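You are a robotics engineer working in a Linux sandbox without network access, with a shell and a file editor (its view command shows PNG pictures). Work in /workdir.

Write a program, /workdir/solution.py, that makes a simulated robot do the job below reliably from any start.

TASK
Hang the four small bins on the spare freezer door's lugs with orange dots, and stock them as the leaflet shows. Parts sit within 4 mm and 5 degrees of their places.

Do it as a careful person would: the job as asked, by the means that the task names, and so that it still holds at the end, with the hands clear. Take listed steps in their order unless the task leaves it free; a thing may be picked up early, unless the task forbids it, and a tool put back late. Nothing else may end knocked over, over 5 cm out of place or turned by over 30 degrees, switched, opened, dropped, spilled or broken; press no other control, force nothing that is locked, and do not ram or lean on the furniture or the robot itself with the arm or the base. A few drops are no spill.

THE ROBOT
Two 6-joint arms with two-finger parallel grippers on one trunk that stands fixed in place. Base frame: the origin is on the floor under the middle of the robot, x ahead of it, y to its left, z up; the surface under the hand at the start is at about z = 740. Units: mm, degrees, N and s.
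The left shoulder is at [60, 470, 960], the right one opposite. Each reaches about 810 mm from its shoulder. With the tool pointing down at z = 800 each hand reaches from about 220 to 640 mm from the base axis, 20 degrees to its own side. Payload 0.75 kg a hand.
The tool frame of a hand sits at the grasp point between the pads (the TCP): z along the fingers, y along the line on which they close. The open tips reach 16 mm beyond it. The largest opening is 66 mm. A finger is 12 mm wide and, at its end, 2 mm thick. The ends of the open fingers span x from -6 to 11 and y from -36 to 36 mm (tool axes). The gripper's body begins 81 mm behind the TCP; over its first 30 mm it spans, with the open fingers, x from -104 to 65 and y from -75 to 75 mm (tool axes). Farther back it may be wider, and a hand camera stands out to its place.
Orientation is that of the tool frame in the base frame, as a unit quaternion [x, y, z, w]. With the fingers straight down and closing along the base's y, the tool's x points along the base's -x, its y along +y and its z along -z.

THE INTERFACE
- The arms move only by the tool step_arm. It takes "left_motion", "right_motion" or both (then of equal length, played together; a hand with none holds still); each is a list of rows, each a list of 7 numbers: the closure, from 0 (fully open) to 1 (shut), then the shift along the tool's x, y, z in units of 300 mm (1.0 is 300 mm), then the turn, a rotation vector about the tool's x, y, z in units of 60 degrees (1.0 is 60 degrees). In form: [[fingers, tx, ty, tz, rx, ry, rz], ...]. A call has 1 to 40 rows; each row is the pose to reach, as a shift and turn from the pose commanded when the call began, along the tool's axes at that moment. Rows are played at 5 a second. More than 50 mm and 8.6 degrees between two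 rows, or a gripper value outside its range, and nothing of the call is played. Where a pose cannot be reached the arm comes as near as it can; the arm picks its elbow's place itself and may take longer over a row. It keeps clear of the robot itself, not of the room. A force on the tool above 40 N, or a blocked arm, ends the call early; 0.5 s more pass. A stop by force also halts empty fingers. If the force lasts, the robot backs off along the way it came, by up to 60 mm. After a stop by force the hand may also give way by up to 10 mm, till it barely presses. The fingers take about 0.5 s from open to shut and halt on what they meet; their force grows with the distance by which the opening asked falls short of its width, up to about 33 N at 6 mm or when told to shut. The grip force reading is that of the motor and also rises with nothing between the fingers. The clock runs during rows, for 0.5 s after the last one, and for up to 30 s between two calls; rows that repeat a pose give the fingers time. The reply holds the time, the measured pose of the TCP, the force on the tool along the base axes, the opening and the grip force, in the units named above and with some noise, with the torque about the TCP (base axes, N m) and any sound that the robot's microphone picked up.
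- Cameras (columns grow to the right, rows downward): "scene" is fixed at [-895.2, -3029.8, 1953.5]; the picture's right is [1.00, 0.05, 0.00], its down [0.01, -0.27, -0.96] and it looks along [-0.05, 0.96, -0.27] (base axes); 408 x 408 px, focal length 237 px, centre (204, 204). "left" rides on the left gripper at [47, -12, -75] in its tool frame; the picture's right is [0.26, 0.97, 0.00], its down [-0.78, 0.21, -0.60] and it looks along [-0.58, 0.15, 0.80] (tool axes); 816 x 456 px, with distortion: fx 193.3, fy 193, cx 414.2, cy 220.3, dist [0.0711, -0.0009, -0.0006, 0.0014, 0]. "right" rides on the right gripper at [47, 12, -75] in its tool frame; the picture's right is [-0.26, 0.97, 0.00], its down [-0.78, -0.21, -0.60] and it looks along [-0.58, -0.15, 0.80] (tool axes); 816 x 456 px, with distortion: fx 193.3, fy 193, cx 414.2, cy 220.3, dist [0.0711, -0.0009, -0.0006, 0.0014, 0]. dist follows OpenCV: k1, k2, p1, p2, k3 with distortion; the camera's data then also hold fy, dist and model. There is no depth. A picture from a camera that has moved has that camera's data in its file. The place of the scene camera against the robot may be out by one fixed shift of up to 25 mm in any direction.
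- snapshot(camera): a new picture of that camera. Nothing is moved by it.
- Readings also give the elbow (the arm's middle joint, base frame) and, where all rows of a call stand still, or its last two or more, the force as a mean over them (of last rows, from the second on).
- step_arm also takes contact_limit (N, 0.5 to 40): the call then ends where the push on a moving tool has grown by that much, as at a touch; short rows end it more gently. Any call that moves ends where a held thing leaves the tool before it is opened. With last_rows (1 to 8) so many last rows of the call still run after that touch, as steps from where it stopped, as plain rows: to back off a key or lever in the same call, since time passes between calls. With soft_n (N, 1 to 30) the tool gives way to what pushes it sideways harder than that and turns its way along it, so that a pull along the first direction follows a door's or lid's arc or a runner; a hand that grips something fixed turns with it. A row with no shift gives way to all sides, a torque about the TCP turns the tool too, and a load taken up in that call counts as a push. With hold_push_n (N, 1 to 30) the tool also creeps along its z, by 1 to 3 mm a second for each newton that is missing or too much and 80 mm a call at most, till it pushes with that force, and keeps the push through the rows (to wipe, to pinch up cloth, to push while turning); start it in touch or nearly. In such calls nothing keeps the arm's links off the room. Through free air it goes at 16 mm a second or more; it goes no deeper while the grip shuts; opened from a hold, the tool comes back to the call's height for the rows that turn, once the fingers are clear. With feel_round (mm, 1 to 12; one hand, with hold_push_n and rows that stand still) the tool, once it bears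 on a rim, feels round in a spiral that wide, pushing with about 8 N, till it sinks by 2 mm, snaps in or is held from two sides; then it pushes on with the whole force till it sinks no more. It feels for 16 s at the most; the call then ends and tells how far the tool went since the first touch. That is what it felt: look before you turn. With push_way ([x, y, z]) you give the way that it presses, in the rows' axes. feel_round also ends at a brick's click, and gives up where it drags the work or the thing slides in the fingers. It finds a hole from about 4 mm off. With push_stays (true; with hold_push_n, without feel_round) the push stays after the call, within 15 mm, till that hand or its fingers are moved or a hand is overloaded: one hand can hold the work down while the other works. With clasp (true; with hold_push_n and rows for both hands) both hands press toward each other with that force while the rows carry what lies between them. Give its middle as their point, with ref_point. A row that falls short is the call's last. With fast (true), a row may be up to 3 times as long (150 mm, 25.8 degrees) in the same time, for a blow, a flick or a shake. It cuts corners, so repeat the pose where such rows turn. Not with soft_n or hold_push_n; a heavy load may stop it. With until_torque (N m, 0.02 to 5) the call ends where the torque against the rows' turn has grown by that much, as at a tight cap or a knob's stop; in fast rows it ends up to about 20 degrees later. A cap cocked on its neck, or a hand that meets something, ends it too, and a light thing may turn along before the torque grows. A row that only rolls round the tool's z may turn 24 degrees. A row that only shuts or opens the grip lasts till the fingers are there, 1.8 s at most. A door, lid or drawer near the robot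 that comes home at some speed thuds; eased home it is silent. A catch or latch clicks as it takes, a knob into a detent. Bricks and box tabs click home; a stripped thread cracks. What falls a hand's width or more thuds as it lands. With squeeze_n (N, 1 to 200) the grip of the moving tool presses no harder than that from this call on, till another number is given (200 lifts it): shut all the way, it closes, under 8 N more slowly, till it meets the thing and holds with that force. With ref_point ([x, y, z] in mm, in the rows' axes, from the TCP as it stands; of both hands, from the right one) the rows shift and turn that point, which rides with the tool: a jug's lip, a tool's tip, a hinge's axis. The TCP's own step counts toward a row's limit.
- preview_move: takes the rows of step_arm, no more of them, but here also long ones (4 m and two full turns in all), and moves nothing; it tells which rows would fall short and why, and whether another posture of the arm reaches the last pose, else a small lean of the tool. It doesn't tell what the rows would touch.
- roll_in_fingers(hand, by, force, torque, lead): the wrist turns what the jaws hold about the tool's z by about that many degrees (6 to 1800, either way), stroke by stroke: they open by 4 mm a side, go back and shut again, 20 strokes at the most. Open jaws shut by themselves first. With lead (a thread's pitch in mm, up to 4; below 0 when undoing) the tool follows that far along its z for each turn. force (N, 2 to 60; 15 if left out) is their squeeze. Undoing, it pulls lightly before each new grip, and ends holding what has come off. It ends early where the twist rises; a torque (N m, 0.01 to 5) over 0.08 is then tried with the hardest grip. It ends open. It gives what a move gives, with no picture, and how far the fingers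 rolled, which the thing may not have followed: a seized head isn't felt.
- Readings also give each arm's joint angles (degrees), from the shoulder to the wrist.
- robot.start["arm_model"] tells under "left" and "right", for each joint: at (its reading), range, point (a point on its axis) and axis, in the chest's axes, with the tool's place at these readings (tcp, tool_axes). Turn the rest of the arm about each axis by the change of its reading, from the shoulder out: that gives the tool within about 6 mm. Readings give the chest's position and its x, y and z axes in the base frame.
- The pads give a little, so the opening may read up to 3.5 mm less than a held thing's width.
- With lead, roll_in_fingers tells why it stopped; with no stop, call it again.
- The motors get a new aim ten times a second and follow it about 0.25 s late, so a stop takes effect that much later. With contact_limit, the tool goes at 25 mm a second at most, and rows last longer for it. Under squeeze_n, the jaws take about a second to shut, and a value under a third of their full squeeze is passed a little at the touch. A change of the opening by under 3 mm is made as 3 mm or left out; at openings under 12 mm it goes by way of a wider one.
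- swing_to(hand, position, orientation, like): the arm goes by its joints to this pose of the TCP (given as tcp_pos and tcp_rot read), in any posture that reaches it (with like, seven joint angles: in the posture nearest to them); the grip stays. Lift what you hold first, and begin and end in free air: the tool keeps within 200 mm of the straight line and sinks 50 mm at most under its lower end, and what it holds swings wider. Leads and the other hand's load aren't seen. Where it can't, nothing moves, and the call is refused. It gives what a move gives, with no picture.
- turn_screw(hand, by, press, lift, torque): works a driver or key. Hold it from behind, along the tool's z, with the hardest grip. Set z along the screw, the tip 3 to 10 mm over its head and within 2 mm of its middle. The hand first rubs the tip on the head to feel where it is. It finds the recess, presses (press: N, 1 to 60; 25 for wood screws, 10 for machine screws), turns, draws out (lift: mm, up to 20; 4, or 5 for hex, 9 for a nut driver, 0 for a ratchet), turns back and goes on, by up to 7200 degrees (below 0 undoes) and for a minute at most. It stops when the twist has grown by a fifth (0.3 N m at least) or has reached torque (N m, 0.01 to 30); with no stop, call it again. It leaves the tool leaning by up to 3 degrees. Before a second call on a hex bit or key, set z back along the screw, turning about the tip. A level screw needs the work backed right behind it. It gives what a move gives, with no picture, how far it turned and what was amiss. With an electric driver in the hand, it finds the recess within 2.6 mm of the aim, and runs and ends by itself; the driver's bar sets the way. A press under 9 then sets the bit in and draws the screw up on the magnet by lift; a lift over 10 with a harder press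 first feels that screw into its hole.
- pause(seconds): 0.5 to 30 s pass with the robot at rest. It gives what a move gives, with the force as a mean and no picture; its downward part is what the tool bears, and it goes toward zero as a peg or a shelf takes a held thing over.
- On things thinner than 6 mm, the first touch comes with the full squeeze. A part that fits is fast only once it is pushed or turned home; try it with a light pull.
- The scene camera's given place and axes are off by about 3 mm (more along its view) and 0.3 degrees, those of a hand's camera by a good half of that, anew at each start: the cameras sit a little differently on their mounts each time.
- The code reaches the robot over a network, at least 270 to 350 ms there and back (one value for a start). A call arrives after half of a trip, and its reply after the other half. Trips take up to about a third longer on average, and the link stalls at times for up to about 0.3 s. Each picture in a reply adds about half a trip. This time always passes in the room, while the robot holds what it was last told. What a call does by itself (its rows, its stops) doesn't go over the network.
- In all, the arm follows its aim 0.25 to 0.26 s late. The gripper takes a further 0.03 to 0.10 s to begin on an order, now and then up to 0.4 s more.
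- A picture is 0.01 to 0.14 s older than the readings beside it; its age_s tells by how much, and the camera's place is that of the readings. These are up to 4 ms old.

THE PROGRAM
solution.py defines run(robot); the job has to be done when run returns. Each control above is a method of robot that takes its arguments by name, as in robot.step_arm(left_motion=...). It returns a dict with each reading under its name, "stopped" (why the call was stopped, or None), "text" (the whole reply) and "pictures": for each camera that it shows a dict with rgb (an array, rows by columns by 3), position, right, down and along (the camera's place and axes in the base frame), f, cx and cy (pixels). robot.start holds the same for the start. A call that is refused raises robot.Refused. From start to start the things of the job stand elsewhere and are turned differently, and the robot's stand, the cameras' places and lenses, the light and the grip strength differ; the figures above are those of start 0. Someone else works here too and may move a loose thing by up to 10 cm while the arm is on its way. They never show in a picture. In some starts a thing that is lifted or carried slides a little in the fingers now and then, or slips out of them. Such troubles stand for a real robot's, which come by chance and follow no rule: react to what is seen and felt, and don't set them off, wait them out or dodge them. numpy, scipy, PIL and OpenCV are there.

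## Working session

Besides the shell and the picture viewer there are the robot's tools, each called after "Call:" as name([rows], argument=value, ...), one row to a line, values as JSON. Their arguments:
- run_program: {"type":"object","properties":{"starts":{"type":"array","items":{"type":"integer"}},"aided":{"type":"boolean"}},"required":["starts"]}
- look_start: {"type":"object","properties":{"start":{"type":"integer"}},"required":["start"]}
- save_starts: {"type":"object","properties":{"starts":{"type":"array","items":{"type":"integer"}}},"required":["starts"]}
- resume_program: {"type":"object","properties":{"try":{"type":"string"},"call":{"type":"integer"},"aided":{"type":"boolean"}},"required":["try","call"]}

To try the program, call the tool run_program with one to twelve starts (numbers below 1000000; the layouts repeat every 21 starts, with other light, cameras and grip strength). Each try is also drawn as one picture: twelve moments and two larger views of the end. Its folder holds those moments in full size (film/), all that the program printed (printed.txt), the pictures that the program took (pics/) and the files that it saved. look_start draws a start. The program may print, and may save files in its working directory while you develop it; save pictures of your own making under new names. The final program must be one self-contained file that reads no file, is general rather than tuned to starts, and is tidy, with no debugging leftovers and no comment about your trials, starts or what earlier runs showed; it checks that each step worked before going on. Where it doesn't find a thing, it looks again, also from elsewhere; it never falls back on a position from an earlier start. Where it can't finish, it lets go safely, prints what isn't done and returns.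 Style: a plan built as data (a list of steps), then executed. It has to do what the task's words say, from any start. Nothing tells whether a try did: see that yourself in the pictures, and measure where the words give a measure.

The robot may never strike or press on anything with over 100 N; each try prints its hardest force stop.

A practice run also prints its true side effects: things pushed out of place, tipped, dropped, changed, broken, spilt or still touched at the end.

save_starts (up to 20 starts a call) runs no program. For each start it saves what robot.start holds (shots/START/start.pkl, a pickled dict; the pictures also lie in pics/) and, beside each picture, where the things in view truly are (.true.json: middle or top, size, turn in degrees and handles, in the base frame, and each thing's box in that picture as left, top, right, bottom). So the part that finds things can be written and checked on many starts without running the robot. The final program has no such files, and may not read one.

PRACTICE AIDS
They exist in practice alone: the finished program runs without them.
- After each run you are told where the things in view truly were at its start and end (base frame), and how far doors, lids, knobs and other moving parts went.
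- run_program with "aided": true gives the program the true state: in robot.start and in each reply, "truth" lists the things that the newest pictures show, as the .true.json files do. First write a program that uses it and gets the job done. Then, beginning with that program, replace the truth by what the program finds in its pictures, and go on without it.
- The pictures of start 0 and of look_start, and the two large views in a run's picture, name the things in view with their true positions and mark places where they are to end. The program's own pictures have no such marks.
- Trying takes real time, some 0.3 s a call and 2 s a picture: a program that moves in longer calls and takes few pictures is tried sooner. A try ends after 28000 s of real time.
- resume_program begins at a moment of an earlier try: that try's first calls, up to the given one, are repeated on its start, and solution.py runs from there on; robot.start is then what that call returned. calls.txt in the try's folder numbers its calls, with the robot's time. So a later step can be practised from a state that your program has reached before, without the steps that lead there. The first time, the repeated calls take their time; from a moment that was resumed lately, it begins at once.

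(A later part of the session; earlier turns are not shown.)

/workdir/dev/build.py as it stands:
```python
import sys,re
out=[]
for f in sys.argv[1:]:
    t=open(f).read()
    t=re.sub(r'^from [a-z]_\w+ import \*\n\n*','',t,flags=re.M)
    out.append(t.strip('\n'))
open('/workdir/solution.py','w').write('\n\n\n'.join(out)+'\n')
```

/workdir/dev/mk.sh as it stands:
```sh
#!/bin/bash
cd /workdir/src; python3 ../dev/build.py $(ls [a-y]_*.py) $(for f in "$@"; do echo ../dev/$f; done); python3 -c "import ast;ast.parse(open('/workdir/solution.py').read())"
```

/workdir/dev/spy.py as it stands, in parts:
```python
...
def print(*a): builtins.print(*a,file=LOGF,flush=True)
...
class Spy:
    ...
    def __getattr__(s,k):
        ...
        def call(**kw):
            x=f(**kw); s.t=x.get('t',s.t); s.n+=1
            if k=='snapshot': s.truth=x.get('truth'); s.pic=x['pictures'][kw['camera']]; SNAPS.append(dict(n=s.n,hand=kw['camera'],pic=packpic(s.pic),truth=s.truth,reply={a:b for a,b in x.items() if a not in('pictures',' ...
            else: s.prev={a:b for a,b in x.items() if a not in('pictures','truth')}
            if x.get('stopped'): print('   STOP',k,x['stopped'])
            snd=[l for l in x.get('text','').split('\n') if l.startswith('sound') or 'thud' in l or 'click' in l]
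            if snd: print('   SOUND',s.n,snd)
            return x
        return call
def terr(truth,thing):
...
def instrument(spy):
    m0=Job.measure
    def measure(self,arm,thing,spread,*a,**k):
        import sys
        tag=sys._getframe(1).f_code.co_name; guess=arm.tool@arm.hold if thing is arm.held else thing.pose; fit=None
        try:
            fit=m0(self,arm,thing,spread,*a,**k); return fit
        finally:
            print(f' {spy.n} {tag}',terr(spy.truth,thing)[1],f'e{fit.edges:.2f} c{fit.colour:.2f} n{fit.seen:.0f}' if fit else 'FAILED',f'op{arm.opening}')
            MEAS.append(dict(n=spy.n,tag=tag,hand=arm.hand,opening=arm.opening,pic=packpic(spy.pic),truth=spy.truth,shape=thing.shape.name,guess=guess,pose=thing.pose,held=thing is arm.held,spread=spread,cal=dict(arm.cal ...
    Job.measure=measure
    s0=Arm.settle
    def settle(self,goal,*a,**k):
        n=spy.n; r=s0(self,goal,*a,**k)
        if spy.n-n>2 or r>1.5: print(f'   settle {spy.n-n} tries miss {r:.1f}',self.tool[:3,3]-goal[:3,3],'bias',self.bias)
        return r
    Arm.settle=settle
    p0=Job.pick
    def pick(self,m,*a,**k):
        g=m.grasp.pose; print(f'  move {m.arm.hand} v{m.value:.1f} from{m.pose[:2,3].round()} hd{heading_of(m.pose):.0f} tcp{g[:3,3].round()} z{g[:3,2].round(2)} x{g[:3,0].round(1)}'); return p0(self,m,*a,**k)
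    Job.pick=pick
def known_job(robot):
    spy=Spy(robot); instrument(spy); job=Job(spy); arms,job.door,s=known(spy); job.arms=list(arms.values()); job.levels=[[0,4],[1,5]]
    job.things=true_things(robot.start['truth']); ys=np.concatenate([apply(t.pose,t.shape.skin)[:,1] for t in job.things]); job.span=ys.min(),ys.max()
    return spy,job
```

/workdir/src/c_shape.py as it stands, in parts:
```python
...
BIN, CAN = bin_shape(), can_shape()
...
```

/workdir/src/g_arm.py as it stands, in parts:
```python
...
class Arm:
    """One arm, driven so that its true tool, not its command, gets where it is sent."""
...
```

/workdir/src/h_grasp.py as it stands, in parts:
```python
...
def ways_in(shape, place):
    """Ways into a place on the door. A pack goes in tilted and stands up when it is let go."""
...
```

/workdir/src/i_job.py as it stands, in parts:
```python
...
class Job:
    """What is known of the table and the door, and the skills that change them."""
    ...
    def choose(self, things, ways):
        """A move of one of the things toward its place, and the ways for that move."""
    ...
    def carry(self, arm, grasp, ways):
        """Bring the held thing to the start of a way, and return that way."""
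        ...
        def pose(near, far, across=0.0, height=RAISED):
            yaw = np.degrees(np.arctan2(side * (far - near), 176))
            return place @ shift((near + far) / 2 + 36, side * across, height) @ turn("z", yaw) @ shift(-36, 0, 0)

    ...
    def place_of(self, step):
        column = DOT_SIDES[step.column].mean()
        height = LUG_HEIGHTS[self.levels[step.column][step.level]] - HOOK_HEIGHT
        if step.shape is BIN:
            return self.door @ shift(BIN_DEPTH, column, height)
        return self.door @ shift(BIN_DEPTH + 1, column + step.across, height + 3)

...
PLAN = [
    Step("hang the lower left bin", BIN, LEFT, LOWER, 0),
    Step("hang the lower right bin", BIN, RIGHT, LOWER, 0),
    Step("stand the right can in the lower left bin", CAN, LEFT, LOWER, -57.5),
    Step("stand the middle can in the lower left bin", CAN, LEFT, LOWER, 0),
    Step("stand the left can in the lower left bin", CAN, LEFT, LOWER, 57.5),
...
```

Call:
run_program(starts=[0,3,2,12], aided=true)

```text
start 0: the program ran to its end; ended at 211 s after 74 calls; force stops 0; side effects: nectar is still touched; picture: runs/022_start0/film.png
truly, at the start (base frame, mm): small door bin middle [397.0, 451.0, 774.0], turned -90.0 degrees; small door bin middle [397.0, 239.0, 774.0], turned -90.0 degrees; small door bin middle [503.0, 451.0, 774.0], turned -90.0 degrees; small door bin middle [503.0, 239.0, 774.0], turned -90.0 degrees; peach nectar can middle [399.0, 35.0, 793.0], turned -110.0 degrees; peach nectar can middle [399.0, -49.0, 793.0], turned -85.0 degrees; peach nectar can middle [410.0, -142.0, 793.0], turned 116.0 degrees; lemon ice carton middle [399.0, -233.0, 790.0], turned -87.0 degrees; lemon ice carton middle [475.0, -233.0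, 790.0], turned 76.0 degrees; freeze pop box middle [499.0, -35.0, 793.0], turned -88.0 degrees; blue t-shirt middle [490.0, -495.0, 779.0], its own corners (two of the hem, then the upper outer ends) [[409.0, -490.0, 746.0], [485.0, -472.0, 745.0], [506.0, -593.0, 745.0], [429.0, -422.0, 747.0]], the middle of its top edge [582.0, -548.0, 746.0], 17% lying open; white tub middle [481.0, -505.0, 777.0], turned -90.0 degrees
truly, at the end (base frame, mm): small door bin middle [628.0, 7.0, 867.0], turned -90.0 degrees; peach nectar can middle [397.0, -47.0, 812.0], turned -85.0 degrees; peach nectar can middle [410.0, -142.0, 793.0], turned 116.0 degrees; lemon ice carton middle [399.0, -233.0, 790.0], turned -87.0 degrees; lemon ice carton middle [475.0, -233.0, 790.0], turned 76.0 degrees; freeze pop box middle [499.0, -35.0, 793.0], turned -88.0 degrees; stock tray middle [451.0, -105.0, 747.0], turned -90.0 degrees; spare freezer door middle [685.0, 116.0, 981.0], turned -90.0 degrees; bin tray middle [451.0, 345.0, 747.0], turned -90.0 degrees; blue t-shirt middle [490.0, -495.0, 779.0], its own corners (two of the hem, then the upper outer ends) [[409.0, -490.0, 746.0], [485.0, -472.0, 745.0], [506.0, -593.0, 745.0], [429.0, -422.0, 747.0]], the middle of its top edge [582.0, -548.0, 746.0], 17% lying open; white tub middle [481.0, -505.0, 777.0], turned -90.0 degrees
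stand the middle can in the lower left bin eed)
                ~~~~~~~~~~^^^^^^^^^^^^^^^^
  File "solution.py", line 930, in route
    raise Trouble(f"the {self.hand} arm finds no free way")
<run_path>.Trouble: the left arm finds no free way

start 3: the program ran to its end; ended at 327 s after 87 calls; force stops 0; side effects: nectar on the floor; picture: runs/022_start3/film.png
truly, at the start (base frame, mm): small door bin middle [397.0, 451.0, 774.0], turned -90.0 degrees; small door bin middle [397.0, 239.0, 774.0], turned -90.0 degrees; small door bin middle [503.0, 451.0, 774.0], turned -90.0 degrees; small door bin middle [503.0, 239.0, 774.0], turned -90.0 degrees; peach nectar can middle [416.0, 29.0, 793.0], turned 111.0 degrees; peach nectar can middle [391.0, -63.0, 793.0], turned -84.0 degrees; peach nectar can middle [376.0, -161.0, 793.0], turned -92.0 degrees; lemon ice carton middle [395.0, -247.0, 790.0], turned -86.0 degrees; lemon ice carton middle [488.0, -201.0, 790.0], turned 5.0 degrees; freeze pop box middle [491.0, -46.0, 793.0], turned -87.0 degrees; blue t-shirt middle [490.0, -495.0, 779.0], its own corners (two of the hem, then the upper outer ends) [[409.0, -490.0, 746.0], [485.0, -472.0, 745.0], [506.0, -593.0, 745.0], [429.0, -422.0, 747.0]], the middle of its top edge [582.0, -548.0, 746.0], 17% lying open; white tub middle [481.0, -505.0, 777.0], turned -90.0 degrees
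truly, at the end (base frame, mm): small door bin middle [628.0, 8.0, 867.0], turned -90.0 degrees; peach nectar can middle [416.0, 29.0, 793.0], turned 111.0 degrees; peach nectar can middle [78.0, -364.0, 25.0], turned 13.0 degrees; peach nectar can middle [376.0, -161.0, 793.0], turned -92.0 degrees; lemon ice carton middle [395.0, -247.0, 790.0], turned -86.0 degrees; lemon ice carton middle [488.0, -201.0, 790.0], turned 5.0 degrees; freeze pop box middle [491.0, -46.0, 793.0], turned -87.0 degrees; stock tray middle [444.0, -117.0, 747.0], turned -89.0 degrees; spare freezer door middle [685.0, 116.0, 981.0], turned -90.0 degrees; blue t-shirt middle [490.0, -495.0, 779.0], its own corners (two of the hem, then the upper outer ends) [[409.0, -490.0, 746.0], [485.0, -472.0, 745.0], [506.0, -593.0, 745.0], [429.0, -422.0, 747.0]], the middle of its top edge [582.0, -548.0, 746.0], 17% lying open; white tub middle [481.0, -505.0, 777.0], turned -90.0 degrees
stand the right can in the lower left bin ing,spread,*a,**k); return fit
  File "solution.py", line 1118, in measure
    raise Trouble(f"the {thing.shape.name} is not where it should be")
<run_path>.Trouble: the can is not where it should be

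start 2: the program ran to its end; ended at 174 s after 56 calls; force stops 0; side effects: nectar is still touched; picture: runs/022_start2/film.png
truly, at the start (base frame, mm): small door bin middle [397.0, 451.0, 774.0], turned -90.0 degrees; small door bin middle [397.0, 239.0, 774.0], turned -90.0 degrees; small door bin middle [503.0, 451.0, 774.0], turned -90.0 degrees; small door bin middle [503.0, 239.0, 774.0], turned -90.0 degrees; peach nectar can middle [399.0, 35.0, 793.0], turned -110.0 degrees; peach nectar can middle [399.0, -49.0, 793.0], turned -85.0 degrees; peach nectar can middle [624.0, -194.0, 789.0], turned -89.0 degrees; lemon ice carton middle [399.0, -233.0, 790.0], turned -87.0 degrees; lemon ice carton middle [488.0, -234.0, 790.0], turned 29.0 degrees; freeze pop box middle [499.0, -35.0, 793.0], turned -88.0 degrees; blue t-shirt middle [490.0, -495.0, 779.0], its own corners (two of the hem, then the upper outer ends) [[409.0, -490.0, 746.0], [485.0, -472.0, 745.0], [506.0, -593.0, 745.0], [429.0, -422.0, 747.0]], the middle of its top edge [582.0, -548.0, 746.0], 17% lying open; white tub middle [481.0, -505.0, 777.0], turned -90.0 degrees
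truly, at the end (base frame, mm): small door bin middle [397.0, 451.0, 774.0], turned -90.0 degrees; small door bin middle [628.0, 7.0, 867.0], turned -90.0 degrees; small door bin middle [503.0, 451.0, 774.0], turned -90.0 degrees; peach nectar can middle [401.0, 35.0, 815.0], turned -110.0 degrees; peach nectar can middle [399.0, -49.0, 793.0], turned -85.0 degrees; peach nectar can middle [624.0, -194.0, 789.0], turned -89.0 degrees; lemon ice carton middle [399.0, -233.0, 790.0], turned -87.0 degrees; lemon ice carton middle [488.0, -234.0, 790.0], turned 29.0 degrees; freeze pop box middle [499.0, -35.0, 793.0], turned -88.0 degrees; stock tray middle [451.0, -105.0, 747.0], turned -90.0 degrees; spare freezer door middle [685.0, 116.0, 981.0], turned -90.0 degrees; bin tray middle [451.0, 345.0, 747.0], turned -90.0 degrees; blue t-shirt middle [490.0, -495.0, 779.0], its own corners (two of the hem, then the upper outer ends) [[409.0, -490.0, 746.0], [485.0, -472.0, 745.0], [506.0, -593.0, 745.0], [429.0, -422.0, 747.0]], the middle of its top edge [582.0, -548.0, 746.0], 17% lying open; white tub middle [481.0, -505.0, 777.0], turned -90.0 degrees
stand the right can in the lower left bin eed)
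                ~~~~~~~~~~^^^^^^^^^^^^^^^^
  File "solution.py", line 930, in route
    raise Trouble(f"the {self.hand} arm finds no free way")
<run_path>.Trouble: the left arm finds no free way

start 12: the program ran to its end; ended at 305 s after 113 calls; force stops 0; side effects: nectar on the floor; beach basket was pushed out of place; beach basket is still touched; picture: runs/022_start12/film.png
truly, at the start (base frame, mm): small door bin middle [395.0, 442.0, 774.0], turned -90.0 degrees; small door bin middle [393.0, 230.0, 774.0], turned -90.0 degrees; small door bin middle [501.0, 441.0, 774.0], turned -90.0 degrees; small door bin middle [499.0, 229.0, 774.0], turned -90.0 degrees; peach nectar can middle [400.0, 16.0, 793.0], turned -168.0 degrees; peach nectar can middle [382.0, -78.0, 793.0], turned -90.0 degrees; peach nectar can middle [633.0, -237.0, 789.0], turned -174.0 degrees; lemon ice carton middle [378.0, -217.0, 790.0], turned 159.0 degrees; lemon ice carton middle [462.0, -268.0, 790.0], turned 75.0 degrees; freeze pop box middle [483.0, -73.0, 793.0], turned -93.0 degrees; blue t-shirt middle [490.0, -495.0, 779.0], its own corners (two of the hem, then the upper outer ends) [[409.0, -490.0, 746.0], [485.0, -472.0, 745.0], [506.0, -593.0, 745.0], [429.0, -422.0, 747.0]], the middle of its top edge [582.0, -548.0, 746.0], 17% lying open; white tub middle [481.0, -505.0, 777.0], turned -90.0 degrees; spare freezer door middle [685.0, 116.0, 981.0], turned -90.0 degrees
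truly, at the end (base frame, mm): small door bin middle [395.0, 442.0, 774.0], turned -90.0 degrees; small door bin middle [628.0, 8.0, 867.0], turned -90.0 degrees; small door bin middle [627.0, 221.0, 822.0], turned -90.0 degrees; peach nectar can middle [108.0, 869.0, 25.0], turned 95.0 degrees; peach nectar can middle [382.0, -78.0, 793.0], turned -90.0 degrees; peach nectar can middle [633.0, -237.0, 789.0], turned -174.0 degrees; lemon ice carton middle [378.0, -217.0, 790.0], turned 159.0 degrees; lemon ice carton middle [462.0, -268.0, 790.0], turned 75.0 degrees; freeze pop box middle [483.0, -73.0, 793.0], turned -93.0 degrees; red tub middle [520.0, 815.0, 779.0], turned -66.0 degrees; green shorts middle [531.0, 827.0, 775.0], its own corners (two of the hem, then the upper outer ends) [[469.0, 814.0, 747.0], [564.0, 699.0, 746.0], [647.0, 740.0, 747.0], [594.0, 890.0, 749.0]], the middle of its top edge [580.0, 759.0, 746.0], 19% lying open; blue t-shirt middle [490.0, -495.0, 779.0], its own corners (two of the hem, then the upper outer ends) [[409.0, -490.0, 746.0], [485.0, -472.0, 745.0], [506.0, -593.0, 745.0], [429.0, -422.0, 747.0]], the middle of its top edge [582.0, -548.0, 746.0], 17% lying open; white tub middle [481.0, -505.0, 777.0], turned -90.0 degrees
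truly, parts that move: cleaning cupboard first door turns from 0 (shut) to 95 (open) degrees: 0 at the start, 0 to 0 on the way, 0 at the end
stand the right can in the lower left bin {self.hand} arm was stopped: {reply['stopped']}")
<run_path>.Trouble: the left arm was stopped: stopped in row 14 (left hand): the held thing left the tool; the commanded pose is now the measured one
```

```bash
cd /workdir/runs; for s in 0 3 2 12; do echo == $s; sed -n '/stand the right can/,/Traceback/p' 022_start$s/log.txt | cut -c1-140; done; tail -22 022_start12/calls.txt | tr '\n' ';'
```

```text
== 0
stand the right can in the lower left bin t120
  move left v10.3 from[399.  35.] hd-110 tcp[-5.  0. 88.] z[ 0.8  0.  -0.6] x[-0.6  0.  -0.8]
 48 pick true[399.  35. 793.] yaw-20 tilt0/0 err[0.5 0.9 0.2] dyaw0.0 tilt0.0 e0.87 c0.84 n78 op65.9
 54 pick true[397.  37. 814.] yaw-20 tilt1/0 err[0.7 0.8 0.1] dyaw0.0 tilt1.0 e0.88 c0.82 n40 op48.8
 57 carry true[626. 165. 907.] yaw40 tilt0/0 err[ 0.9 -0.3 -0.7] dyaw0.0 tilt2.1 e0.78 c0.82 n40 op48.8
 66 let_go true[630. 164. 845.] yaw41 tilt1/0 err[ 0.6 -0.4 -0.2] dyaw0.0 tilt0.0 e0.73 c0.83 n67 op57.0
stand the middle can in the lower left bin t188
  move left v3.1 from[399. -49.] hd-65 tcp[-3.  0. 89.] z[ 0.6  0.  -0.8] x[-0.8  0.  -0.6]
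 69 pick true[399. -49. 793.] yaw5 tilt0/0 err[-0.1  0.5 -0.1] dyaw0.0 tilt0.0 e0.79 c0.83 n93 op65.9
 74 pick true[397. -47. 812.] yaw5 tilt0/0 err[-0.5  0.3  0.3] dyaw0.0 tilt0.7 e0.76 c0.83 n48 op48.8
Traceback (most recent call last):
== 3
stand the right can in the lower left bin t133
  move left v8.6 from[391. -63.] hd-84 tcp[-8. -0. 85.] z[ 0.6  0.  -0.8] x[0.8 0.  0.6]
 48 pick true[391. -63. 793.] yaw6 tilt0/0 err[ 0.2 -0.  -1.2] dyaw0.0 tilt0.0 e0.77 c0.21 n61 op65.8
   settle 3 tries miss 0.9 [ 0.5 -0.3  0.6] bias [ 0.  -0.1 -0.1 -0.1  0.2  0.1]
 55 pick true[391. -63. 815.] yaw6 tilt0/1 err[ 0.1 -0.8 -1.2] dyaw0.0 tilt0.4 e0.87 c0.00 n29 op49.1
 66 carry true[ 544.  -68. 1025.] yaw37 tilt33/24 err[-1.2 -0.8 -0.9] dyaw0.0 tilt32.9 e0.81 c0.00 n29 op49.0
   settle 6 tries miss 204.2 [ -70.7 -132.8  121.8] bias [-2.  -2.   2.  -2.  -1.7  2. ]
   settle 6 tries miss 252.5 [ -97.4 -173.6  114. ] bias [-2. -2.  2. -2. -2.  2.]
   SOUND 84 ['heard: thud, thud']
 87 let_go true[416.  29. 793.] yaw21 tilt0/0 err[212.5 136.6  50. ] dyaw0.0 tilt0.0 FAILED op57.0
Traceback (most recent call last):
== 2
stand the right can in the lower left bin t143
  move left v10.3 from[399.  35.] hd-110 tcp[-5.  0. 88.] z[ 0.8  0.  -0.6] x[-0.6  0.  -0.8]
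 49 pick true[399.  35. 793.] yaw-20 tilt0/0 err[ 0.2 -0.   0.3] dyaw0.0 tilt0.0 e0.87 c0.85 n76 op66.0
   settle 3 tries miss 0.8 [ 0.7 -0.1  0.2] bias [ 0.  -0.  -0.  -0.  -0.1 -0.2]
 56 pick true[401.  35. 815.] yaw-20 tilt1/1 err[-0.3  0.3  0. ] dyaw0.0 tilt0.8 e0.86 c0.82 n40 op49.0
Traceback (most recent call last):
== 12
stand the right can in the lower left bin t159
  move left v10.4 from[400.  16.] hd-108 tcp[-5.  0. 88.] z[ 0.8  0.  -0.6] x[-0.6  0.  -0.8]
 63 pick true[400.  16. 793.] yaw-78 tilt0/0 err[0.  0.5 0.5] dyaw0.0 tilt0.0 e0.91 c0.83 n76 op66.1
   settle 5 tries miss 0.7 [ 0.4 -0.1  0.5] bias [ 0.1 -0.  -0.1 -0.3  0.1  0.3]
 72 pick true[398.  16. 814.] yaw-78 tilt1/0 err[0.1 0.7 0.3] dyaw0.0 tilt1.0 e0.93 c0.82 n40 op48.4
 75 carry true[ 201.  556. 1214.] yaw-90 tilt77/-9 err[-1.7 -0.1  0.6] dyaw0.0 tilt77.6 e0.47 c0.41 n40 op48.4
   settle 25 tries miss 906.8 [-676.2  542.   -26.2] bias [ 0.7  0.2 -1.   0.   1.   1.2]
   STOP step_arm stopped in row 14 (left hand): the held thing left the tool; the commanded pose is now the measured one
   SOUND 112 ['heard: thud, thud']
Traceback (most recent call last):
92 244.2 s step_arm;93 245.4 s step_arm;94 246.8 s step_arm;95 248.0 s step_arm;96 249.3 s step_arm;97 250.4 s step_arm;98 259.2 s step_arm;99 266.9 s step_arm;100 268.2 s step_arm;101 269.5 s step_arm;102 270.5 s step_arm;103 271.5 s step_arm;104 276.4 s step_arm;105 278.1 s step_arm;106 279.2 s step_arm;107 280.3 s step_arm;108 281.3 s step_arm;109 282.6 s step_arm;110 291.5 s step_arm;111 300.4 s step_arm;112 303.9 s step_arm;113 305.0 s swing_to;
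```

```bash
cd /workdir; python3 - <<'E'
p='dev/spy.py'; t=open(p).read()
t=t.replace("            snd=[l for l in x.get('text','').split('\\n') if l.startswith('sound') or 'thud' in l or 'click' in l]\n            if snd: print('   SOUND',s.n,snd)\n",
"            snd=[l for l in x.get('text','').split('\\n') if not l.startswith(('t:','left_','right_','chest','taken','left joints allow','right joints allow'))]\n            if snd: print('   TEXT',s.n,snd)\n")
t=t.replace("    p0=Job.pick\n","""    n0=Arm.send
    def send(self,cmds,**k):
        j=self.joints; n0(self,cmds,**k)
        if abs(self.joints-cmds[-1]).max()>4:
            print('   LOST from',j,'at',self.joints,spy.prev[self.hand+'_joint angles']); print(np.array(cmds).round()[::3]); raise SystemError('lost')
    Arm.send=send
    p0=Job.pick
""")
open(p,'w').write(t)
E
cd dev; cat > ex10.py <<'E'
def run(robot):
    spy,job=known_job(robot)
    bins=sorted([t for t in job.things if t.shape is BIN],key=lambda t:t.pose[1,3])
    for b,st in zip(bins,PLAN[:2]): b.pose=job.place_of(st); b.place=st
    try:
        step=PLAN[2]; place=job.place_of(step); ways=ways_in(CAN,place)
        move,ch=job.choose([t for t in job.things if t.shape is CAN],ways)
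        job.pick(move,(0,0,25)); job.carry(move.arm,move.grasp,ch)
    except Exception: print(traceback.format_exc()[-100:])
    builtins.print(open('log.txt').read())
E
./mk.sh base.py spy.py ex10.py
```

```text
(no output)
```

Call:
run_program(starts=[3,12], aided=true)

```text
start 3: the program ran to its end; ended at 52 s after 19 calls; force stops 0; side effects: nectar is still touched; picture: runs/023_start3/film.png
truly, at the start (base frame, mm): small door bin middle [397.0, 451.0, 774.0], turned -90.0 degrees; small door bin middle [397.0, 239.0, 774.0], turned -90.0 degrees; small door bin middle [503.0, 451.0, 774.0], turned -90.0 degrees; small door bin middle [503.0, 239.0, 774.0], turned -90.0 degrees; peach nectar can middle [416.0, 29.0, 793.0], turned 111.0 degrees; peach nectar can middle [391.0, -63.0, 793.0], turned -84.0 degrees; peach nectar can middle [376.0, -161.0, 793.0], turned -92.0 degrees; lemon ice carton middle [395.0, -247.0, 790.0], turned -86.0 degrees; lemon ice carton middle [488.0, -201.0, 790.0], turned 5.0 degrees; freeze pop box middle [491.0, -46.0, 793.0], turned -87.0 degrees; blue t-shirt middle [490.0, -495.0, 779.0], its own corners (two of the hem, then the upper outer ends) [[409.0, -490.0, 746.0], [485.0, -472.0, 745.0], [506.0, -593.0, 745.0], [429.0, -422.0, 747.0]], the middle of its top edge [582.0, -548.0, 746.0], 17% lying open; white tub middle [481.0, -505.0, 777.0], turned -90.0 degrees
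truly, at the end (base frame, mm): small door bin middle [397.0, 239.0, 774.0], turned -90.0 degrees; small door bin middle [503.0, 239.0, 774.0], turned -90.0 degrees; peach nectar can middle [416.0, 29.0, 793.0], turned 111.0 degrees; peach nectar can middle [-4.0, 632.0, 1740.0], turned 157.0 degrees; peach nectar can middle [376.0, -161.0, 793.0], turned -92.0 degrees; lemon ice carton middle [395.0, -247.0, 790.0], turned -86.0 degrees; lemon ice carton middle [488.0, -201.0, 790.0], turned 5.0 degrees; freeze pop box middle [491.0, -46.0, 793.0], turned -87.0 degrees; blue t-shirt middle [490.0, -495.0, 779.0], its own corners (two of the hem, then the upper outer ends) [[409.0, -490.0, 746.0], [485.0, -472.0, 745.0], [506.0, -593.0, 745.0], [429.0, -422.0, 747.0]], the middle of its top edge [582.0, -548.0, 746.0], 17% lying open; white tub middle [481.0, -505.0, 777.0], turned -90.0 degrees
 47.  39.  17.  41.]
 [121.  27.  47.  33.  18.  49.]
 [115.  27.  47.  26.  19.  57.]
 [110.  26.  47.  20.  21.  64.]
 [105.  26.  47.  13.  22.  72.]
 [100.  26.  48.   7.  23.  79.]
 [ 95.  25.  48.   1.  24.  87.]
 [ 90.  25.  48.  -5.  25.  94.]
 [ 86.  25.  48. -12.  27. 101.]
 [ 81.  25.  48. -18.  28. 108.]
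 [ 76.  24.  48. -24.  29. 115.]
 [ 71.  24.  48. -30.  30. 122.]
 [ 67.  24.  48. -36.  31. 129.]
 [ 62.  23.  48. -42.  33. 136.]
 [ 57.  23.  48. -48.  34. 144.]
 [ 53.  20.  50. -51.  37. 145.]
 [ 50.  14.  53. -51.  41. 143.]
 [ 47.   7.  57. -52.  45. 140.]
 [ 44.   1.  61. -52.  50. 138.]
 [ 41.  -5.  65. -52.  54. 135.]
 [ 37. -12.  68. -53.  59. 133.]
 [ 34. -19.  72. -53.  63. 130.]
 [ 31. -25.  76. -53.  68. 127.]
 [ 27. -32.  81. -54.  73. 125.]
 [ 24. -39.  85. -54.  78. 122.]
 [ 20. -46.  89. -54.  82. 119.]
 [ 17. -54.  93. -55.  87. 116.]
 [ 13. -61.  98. -55.  93. 113.]
 [  9. -69. 102. -56.  98. 110.]
 [  9. -69. 101. -48.  94. 105.]
 [  9. -68. 100. -39.  90.  99.]
 [  9. -68.  99. -30.  85.  93.]
 [  9. -67.  98. -21.  80.  87.]
 [ 10. -67.  97. -11.  75.  80.]
 [ 10. -66.  96.  -0.  70.  74.]
 [ 10. -65.  95.  10.  64.  66.]
 [ 10. -64.  94.  22.  58.  59.]
 [ 10. -63.  93.  34.  52.  51.]
 [ 10. -63.  92.  46.  45.  43.]
 [ 10. -62.  90.  59.  39.  34.]
 [ 10. -61.  89.  73.  32.  25.]
 [ 10. -60.  88.  86.  25.  16.]
 [ 10. -59.  86.  99.  18.   7.]
 [ 11. -56.  84. 106.  14.   5.]
 [ 12. -47.  77.  99.  15.  19.]
 [ 14. -38.  71.  93.  16.  32.]
 [ 15. -29.  65.  87.  16.  45.]
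 [ 17. -21.  59.  81.  17.  57.]
 [ 18. -12.  53.  75.  18.  69.]
 [ 19.  -4.  47.  69.  19.  80.]
 [ 21.   4.  42.  63.  19.  92.]
 [ 22.  12.  36.  58.  20. 103.]
 [ 21.  14.  37.  56.  22. 112.]
 [ 18.   7.  48.  64.  27. 115.]
 [ 14.   0.  60.  71.  32. 119.]
 [ 10.  -6.  72.  78.  36. 123.]
 [  6. -13.  84.  85.  41. 126.]
 [  3. -20.  97.  92.  46. 130.]
 [ -1. -27. 109. 100.  51. 134.]
 [ -5. -34. 121. 107.  56. 137.]
 [ -9. -41. 134. 115.  62. 141.]
 [-13. -49. 147. 123.  67. 145.]
 [-12. -46. 146. 118.  67. 147.]
 [ -8. -37. 138. 107.  63. 148.]
 [ -4. -28. 129.  95.  60. 149.]
 [  1. -20. 120.  83.  57. 151.]
 [  5. -11. 112.  72.  53. 152.]
 [  9.  -2. 103.  60.  50. 153.]
 [ 14.   7.  94.  48.  47. 154.]
 [ 18.  16.  85.  36.  44. 156.]
 [ 22.  25.  77.  24.  40. 157.]
 [ 26.  33.  69.  14.  37. 158.]
 [ 26.  34.  68.  13.  37. 158.]]
                                                        ^^^^^^^^^^^^^^^^^^^^^^^^^
SystemError: lost

start 12: the program ran to its end; ended at 53 s after 17 calls; force stops 0; side effects: nectar is still touched; picture: runs/023_start12/film.png
truly, at the start (base frame, mm): small door bin middle [395.0, 442.0, 774.0], turned -90.0 degrees; small door bin middle [393.0, 230.0, 774.0], turned -90.0 degrees; small door bin middle [501.0, 441.0, 774.0], turned -90.0 degrees; small door bin middle [499.0, 229.0, 774.0], turned -90.0 degrees; peach nectar can middle [400.0, 16.0, 793.0], turned -168.0 degrees; peach nectar can middle [382.0, -78.0, 793.0], turned -90.0 degrees; peach nectar can middle [633.0, -237.0, 789.0], turned -174.0 degrees; lemon ice carton middle [378.0, -217.0, 790.0], turned 159.0 degrees; lemon ice carton middle [462.0, -268.0, 790.0], turned 75.0 degrees; freeze pop box middle [483.0,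 -73.0, 793.0], turned -93.0 degrees; blue t-shirt middle [490.0, -495.0, 779.0], its own corners (two of the hem, then the upper outer ends) [[409.0, -490.0, 746.0], [485.0, -472.0, 745.0], [506.0, -593.0, 745.0], [429.0, -422.0, 747.0]], the middle of its top edge [582.0, -548.0, 746.0], 17% lying open; white tub middle [481.0, -505.0, 777.0], turned -90.0 degrees; spare freezer door middle [685.0, 116.0, 981.0], turned -90.0 degrees
truly, at the end (base frame, mm): small door bin middle [393.0, 230.0, 774.0], turned -90.0 degrees; small door bin middle [499.0, 229.0, 774.0], turned -90.0 degrees; peach nectar can middle [629.0, 166.0, 908.0], turned -111.0 degrees; peach nectar can middle [382.0, -78.0, 793.0], turned -90.0 degrees; peach nectar can middle [633.0, -237.0, 789.0], turned -174.0 degrees; lemon ice carton middle [378.0, -217.0, 790.0], turned 159.0 degrees; lemon ice carton middle [462.0, -268.0, 790.0], turned 75.0 degrees; freeze pop box middle [483.0, -73.0, 793.0], turned -93.0 degrees; spare freezer door middle [685.0, 116.0, 981.0], turned -90.0 degrees; bin tray middle [448.0, 335.0, 747.0], turned -90.0 degrees; stock tray middle [429.0, -138.0, 747.0], turned -95.0 degrees; blue t-shirt middle [490.0, -495.0, 779.0], its own corners (two of the hem, then the upper outer ends) [[409.0, -490.0, 746.0], [485.0, -472.0, 745.0], [506.0, -593.0, 745.0], [429.0, -422.0, 747.0]], the middle of its top edge [582.0, -548.0, 746.0], 17% lying open; white tub middle [481.0, -505.0, 777.0], turned -90.0 degrees
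  move left v10.4 from[400.  16.] hd-108 tcp[-5.  0. 88.] z[ 0.8  0.  -0.6] x[-0.6  0.  -0.8]
 4 pick true[400.  16. 793.] yaw-78 tilt0/0 err[-0.3  0.6  0.6] dyaw0.0 tilt0.0 e0.88 c0.83 n76 op66.1
   settle 3 tries miss 1.0 [ 0.8  0.2 -0.2] bias [ 0.  -0.1  0.2  0.2 -0.1 -0.1]
 12 pick true[401.  16. 814.] yaw-77 tilt0/0 err[-0.4  0.2  0.5] dyaw0.0 tilt0.8 e0.93 c0.82 n40 op48.4
 15 carry true[625. 162. 902.] yaw-21 tilt1/0 err[-0.4  0.4 -0.5] dyaw0.0 tilt1.4 e0.76 c0.83 n42 op48.4
 17 carry true[629. 166. 908.] yaw-21 tilt1/2 err[ 0.1 -0.2 -1.5] dyaw0.0 tilt0.9 e0.85 c0.82 n43 op48.4
```

```bash
cd /workdir/runs; grep -E "TEXT|LOST" 023_start3/log.txt | cut -c1-600
```

```text
   TEXT 13 ['left hand out of reach, approached as far as the arm can: row 13 (row 13: the arm is stretched; short by 10.0 mm and 1.0 degrees)']
   TEXT 14 ['left hand out of reach, approached as far as the arm can: row 1 (row 1: the arm is stretched; short by 22.0 mm and 2.0 degrees)']
   TEXT 15 ['left hand out of reach, approached as far as the arm can: row 1 (row 1: the arm is stretched; short by 21.0 mm and 2.0 degrees)']
   TEXT 16 ['left hand out of reach, approached as far as the arm can: row 1 (row 1: the arm is stretched; short by 22.0 mm and 2.0 degrees)']
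   TEXT 17 ['left hand out of reach, approached as far as the arm can: row 25 (row 25: the arm is stretched; short by 10.0 mm and 3.0 degrees)']
   TEXT 18 ['left hand out of reach, approached as far as the arm can: row 1 (row 1: the arm is stretched; short by 22.0 mm and 3.0 degrees)']
   TEXT 19 ["left hand out of reach, approached as far as the arm can: row 1 (row 1: the arm would meet the robot's body; short by 11.0 mm and 3.0 degrees)"]
   LOST from [ 52.4  41.5  76.9  37.6  32.2 120. ] at [-71.5 -11.7  19.  -61.6  38.8 -34.8] [108.8, -18.6, 0.0, 19.1, 125.8, 43.1, -45.2]
```

```bash
cd /workdir/dev; ls; wc -l src/*; cat mk.sh; cat src/a_geo.py src/b_solid.py src/c_shape.py
```

```text
a_geo_old.py
arm0.py
ba1.py
ba2.py
base.py
build.py
cal8.pkl
cal9.pkl
calv.pkl
cam.py
d9.py
ex1.py
ex10.py
ex2.py
ex3.py
ex4.py
ex5.py
ex6.py
ex7.py
ex8.py
ex9.py
f1.pkl
f1.py
f2.py
fake.py
fing.py
g1.py
g2.py
k1.pkl
k1.py
k2.pkl
k2.py
k3.py
k4.py
k5.py
k6.py
kin.py
leaf.py
leaf2.py
mk.sh
mont.py
mv.py
p1.py
p2.py
p4.py
poses1.pkl
q.py
recal.py
rect1.py
rv.py
spy.py
t1.py
t10.py
t11.py
t12.py
t2.py
t3.py
t4.py
t5.py
t6.py
t7.py
t8.py
t9.py
truepose.py
#!/bin/bash
cd /workdir/src; python3 ../dev/build.py $(ls [a-y]_*.py) $(for f in "$@"; do echo ../dev/$f; done); python3 -c "import ast;ast.parse(open('/workdir/solution.py').read())"wc: 'src/*': No such file or directory
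cat: src/a_geo.py: No such file or directory
cat: src/b_solid.py: No such file or directory
cat: src/c_shape.py: No such file or directory
```

```bash
cd /workdir/dev; cat src/g_arm.py src/h_grasp.py
```

```text
cat: src/g_arm.py: No such file or directory
cat: src/h_grasp.py: No such file or directory
```

```bash
cd /workdir/dev; cat src/i_job.py; cat base.py spy.py ex8.py p1.py
```

```text
import pickle,time
np.set_printoptions(suppress=True,precision=1,linewidth=170)
def known(robot):
    arms={h:Arm(robot,h) for h in ('left','right')}
    for s in (0,2,3,6,10,12,15,19):
        st,cv=pickle.load(open('/workdir/dev/calv.pkl','rb'))[s]
        if np.allclose(st,robot.start['left_tcp_pos'],atol=1.0):
            for h,a in arms.items(): a.calibration.adopt(cv[h][0]); a.calibration.white=cv[h][1]
            return arms,shift(626,166 if s==10 else 116,740),s
    raise SystemExit('unknown start')
NAMES={'small door bin':BIN,'peach nectar can':CAN,'lemon ice carton':CARTON,'freeze pop box':BOX}
def true_things(truth):
    out=[]
    for t in truth or []:
        if t['name'] in NAMES:
            sh=NAMES[t['name']]; th=Thing(sh,shift(t['centre'])@turn('z',t['yaw']+90)@shift(0,0,-sh.size[2]/2)); th.raw=t; out.append(th)
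    return out
def peek(robot,a,shape,near,tag=''):
    sn=robot.snapshot(camera=a.hand); LOG.append((tag,a.hand,a.opening,sn['pictures'][a.hand],sn['truth']))
    ts=[t for t in true_things(sn['truth']) if t.shape is shape]
    if not ts: print(tag,'unseen'); return None
    t=min(ts,key=lambda t:norm(t.pose[:3,3]-near[:3,3])); r=t.raw
    print(tag,r['centre'],r['yaw'],r['tilt'],{k:v for k,v in r.items() if k not in('name','centre','yaw','tilt','size','foot_top_z')},'want',apply(near,shape.middle[:3,3]),'open',a.opening); return t
LOG=[]
def cocked(shape,al,be,off,flip,extra=8):
    d,w,H=shape.size; h=d*np.tan(np.radians(al))+extra; op=d*np.cos(np.radians(al))+h*np.sin(np.radians(al))
    R=turn('y',180-al)@turn('x',be)@turn('z',flip); c=turn('y',-al)[:3,0]
    return shift(np.array([-d/2,off,H-h])+c*op/2-16*R[:3,2])@R,op
import traceback,builtins
LOGF=open('log.txt','w')
def print(*a): builtins.print(*a,file=LOGF,flush=True)
MEAS=[]; SNAPS=[]
class Spy:
    def __init__(s,r): s.r=r; s.start=r.start; s.Refused=r.Refused; s.truth=r.start.get('truth'); s.t=0; s.n=0; s.pic=None; s.prev=None
    def __getattr__(s,k):
        f=getattr(s.r,k)
        def call(**kw):
            x=f(**kw); s.t=x.get('t',s.t); s.n+=1
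            if k=='snapshot': s.truth=x.get('truth'); s.pic=x['pictures'][kw['camera']]; SNAPS.append(dict(n=s.n,hand=kw['camera'],pic=packpic(s.pic),truth=s.truth,reply={a:b for a,b in x.items() if a not in('pictures','truth')},prev=s.prev))
            else: s.prev={a:b for a,b in x.items() if a not in('pictures','truth')}
            if x.get('stopped'): print('   STOP',k,x['stopped'])
            snd=[l for l in x.get('text','').split('\n') if not l.startswith(('t:','left_','right_','chest','taken','left joints allow','right joints allow'))]
            if snd: print('   TEXT',s.n,snd)
            return x
        return call
def terr(truth,thing):
    ts=[t for t in true_things(truth) if t.shape is thing.shape]
    if not ts: return None,'unseen'
    m=apply(thing.pose,thing.shape.middle[:3,3]); t=min(ts,key=lambda t:norm(np.array(t.raw['centre'])-m)); r=t.raw
    sym=thing.shape.symmetry; dy=((heading_of(thing.pose)-r['yaw']-90+sym/2)%sym-sym/2) if sym else 0
    return t,f"true{np.array(r['centre'],float)} yaw{(r['yaw']+180)%180-90:.0f} tilt{r['tilt']}/{r['foot_top_z'][1]-r['foot_top_z'][0]-thing.shape.size[2]:.0f} err{m-r['centre']} dyaw{dy:.1f} tilt{tilt_of(thing.pose):.1f}"
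def packpic(p): return dict(p,rgb=cv2.imencode('.png',p['rgb'])[1])
def instrument(spy):
    m0=Job.measure
    def measure(self,arm,thing,spread,*a,**k):
        import sys
        tag=sys._getframe(1).f_code.co_name; guess=arm.tool@arm.hold if thing is arm.held else thing.pose; fit=None
        try:
            fit=m0(self,arm,thing,spread,*a,**k); return fit
        finally:
            print(f' {spy.n} {tag}',terr(spy.truth,thing)[1],f'e{fit.edges:.2f} c{fit.colour:.2f} n{fit.seen:.0f}' if fit else 'FAILED',f'op{arm.opening}')
            MEAS.append(dict(n=spy.n,tag=tag,hand=arm.hand,opening=arm.opening,pic=packpic(spy.pic),truth=spy.truth,shape=thing.shape.name,guess=guess,pose=thing.pose,held=thing is arm.held,spread=spread,cal=dict(arm.calibration.__dict__),door=self.door,others=[(t.shape.name,t.pose) for t in self.things if t is not thing]))
    Job.measure=measure
    s0=Arm.settle
    def settle(self,goal,*a,**k):
        n=spy.n; r=s0(self,goal,*a,**k)
        if spy.n-n>2 or r>1.5: print(f'   settle {spy.n-n} tries miss {r:.1f}',self.tool[:3,3]-goal[:3,3],'bias',self.bias)
        return r
    Arm.settle=settle
    n0=Arm.send
    def send(self,cmds,**k):
        j=self.joints; n0(self,cmds,**k)
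        if abs(self.joints-cmds[-1]).max()>4:
            print('   LOST from',j,'at',self.joints,spy.prev[self.hand+'_joint angles']); print(np.array(cmds).round()[::3]); raise SystemError('lost')
    Arm.send=send
    p0=Job.pick
    def pick(self,m,*a,**k):
        g=m.grasp.pose; print(f'  move {m.arm.hand} v{m.value:.1f} from{m.pose[:2,3].round()} hd{heading_of(m.pose):.0f} tcp{g[:3,3].round()} z{g[:3,2].round(2)} x{g[:3,0].round(1)}'); return p0(self,m,*a,**k)
    Job.pick=pick
def known_job(robot):
    spy=Spy(robot); instrument(spy); job=Job(spy); arms,job.door,s=known(spy); job.arms=list(arms.values()); job.levels=[[0,4],[1,5]]
    job.things=true_things(robot.start['truth']); ys=np.concatenate([apply(t.pose,t.shape.skin)[:,1] for t in job.things]); job.span=ys.min(),ys.max()
    return spy,job
def run(robot):
    spy,job=known_job(robot)
    try:
        for step in PLAN:
            print(step.words,f't{spy.t:.0f}'); job.perform(step)
    except Exception: builtins.print(step.words,traceback.format_exc()[-200:]); print(traceback.format_exc())
    pickle.dump(MEAS,open('meas.pkl','wb'))
# offline check of the planner on true layouts
from d9 import *
from i_job import *
def tiny(m):
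    g=m.grasp.pose; return f'{m.arm.hand[0]} v{m.value:.1f} from{m.pose[:2,3].round()} hd{heading_of(m.pose):.0f} tcp{g[:3,3].round()} z{g[:3,2].round(2)} x{g[:3,0].round(1)}'
class Rb: pass
def layout(s):
    r=Rb(); r.start=pickle.load(open(f'../shots/{s}/start.pkl','rb')); job=Job(r)
    job.door=shift(626,166 if s==10 else 116,740); job.levels=[[0,4],[1,5]]
    seen={}
    import json,glob
    for f in glob.glob(f'../shots/{s}/pics/*.true.json'):
        d=json.load(open(f)); d=d if isinstance(d,list) else d.get('things',d)
        for t in true_things(d): seen[tuple(t.raw['centre'])]=t
    job.things=list(seen.values()); ys=np.concatenate([apply(t.pose,t.shape.skin)[:,1] for t in job.things]); job.span=ys.min(),ys.max()
    for a in job.arms: a.joints=a.calibration.joints(PARKED[a.hand])
    return job
if __name__=='__main__':
  for s in map(int,sys.argv[1:]):
    job=layout(s); print('start',s,len(job.things))
    for step in PLAN:
        place=job.place_of(step); ways=ways_in(step.shape,place)
        while True:
            t=time.time(); loose=[x for x in job.things if x.shape is step.shape and x.place is None]
            if not loose: break
            try: m,ch=job.choose(loose,ways)
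            except Trouble as e: print(e); break
            v,w=job.best_way(m.arm,job.obstacles(m.arm,m.thing),inv(m.grasp.pose),m.grasp.going,ch)
            print(step.shape.name,'' if ch is ways else 'RELAY',tiny(m),f'| room{v+w.cost:.1f} tilt{tilt_of(w.poses[-1]):.0f} hd{heading_of(w.poses[-1]):.0f}',m.arm.calibration.joints(w.poses[-1]@m.grasp.pose).round().astype(int),f'{time.time()-t:.1f}s')
            job.vacated.append(m.thing.pose[:3,3]); m.thing.pose=place if ch is ways else w.poses[-1]
            if ch is ways: m.thing.place=step; breakcat: src/i_job.py: No such file or directory
```

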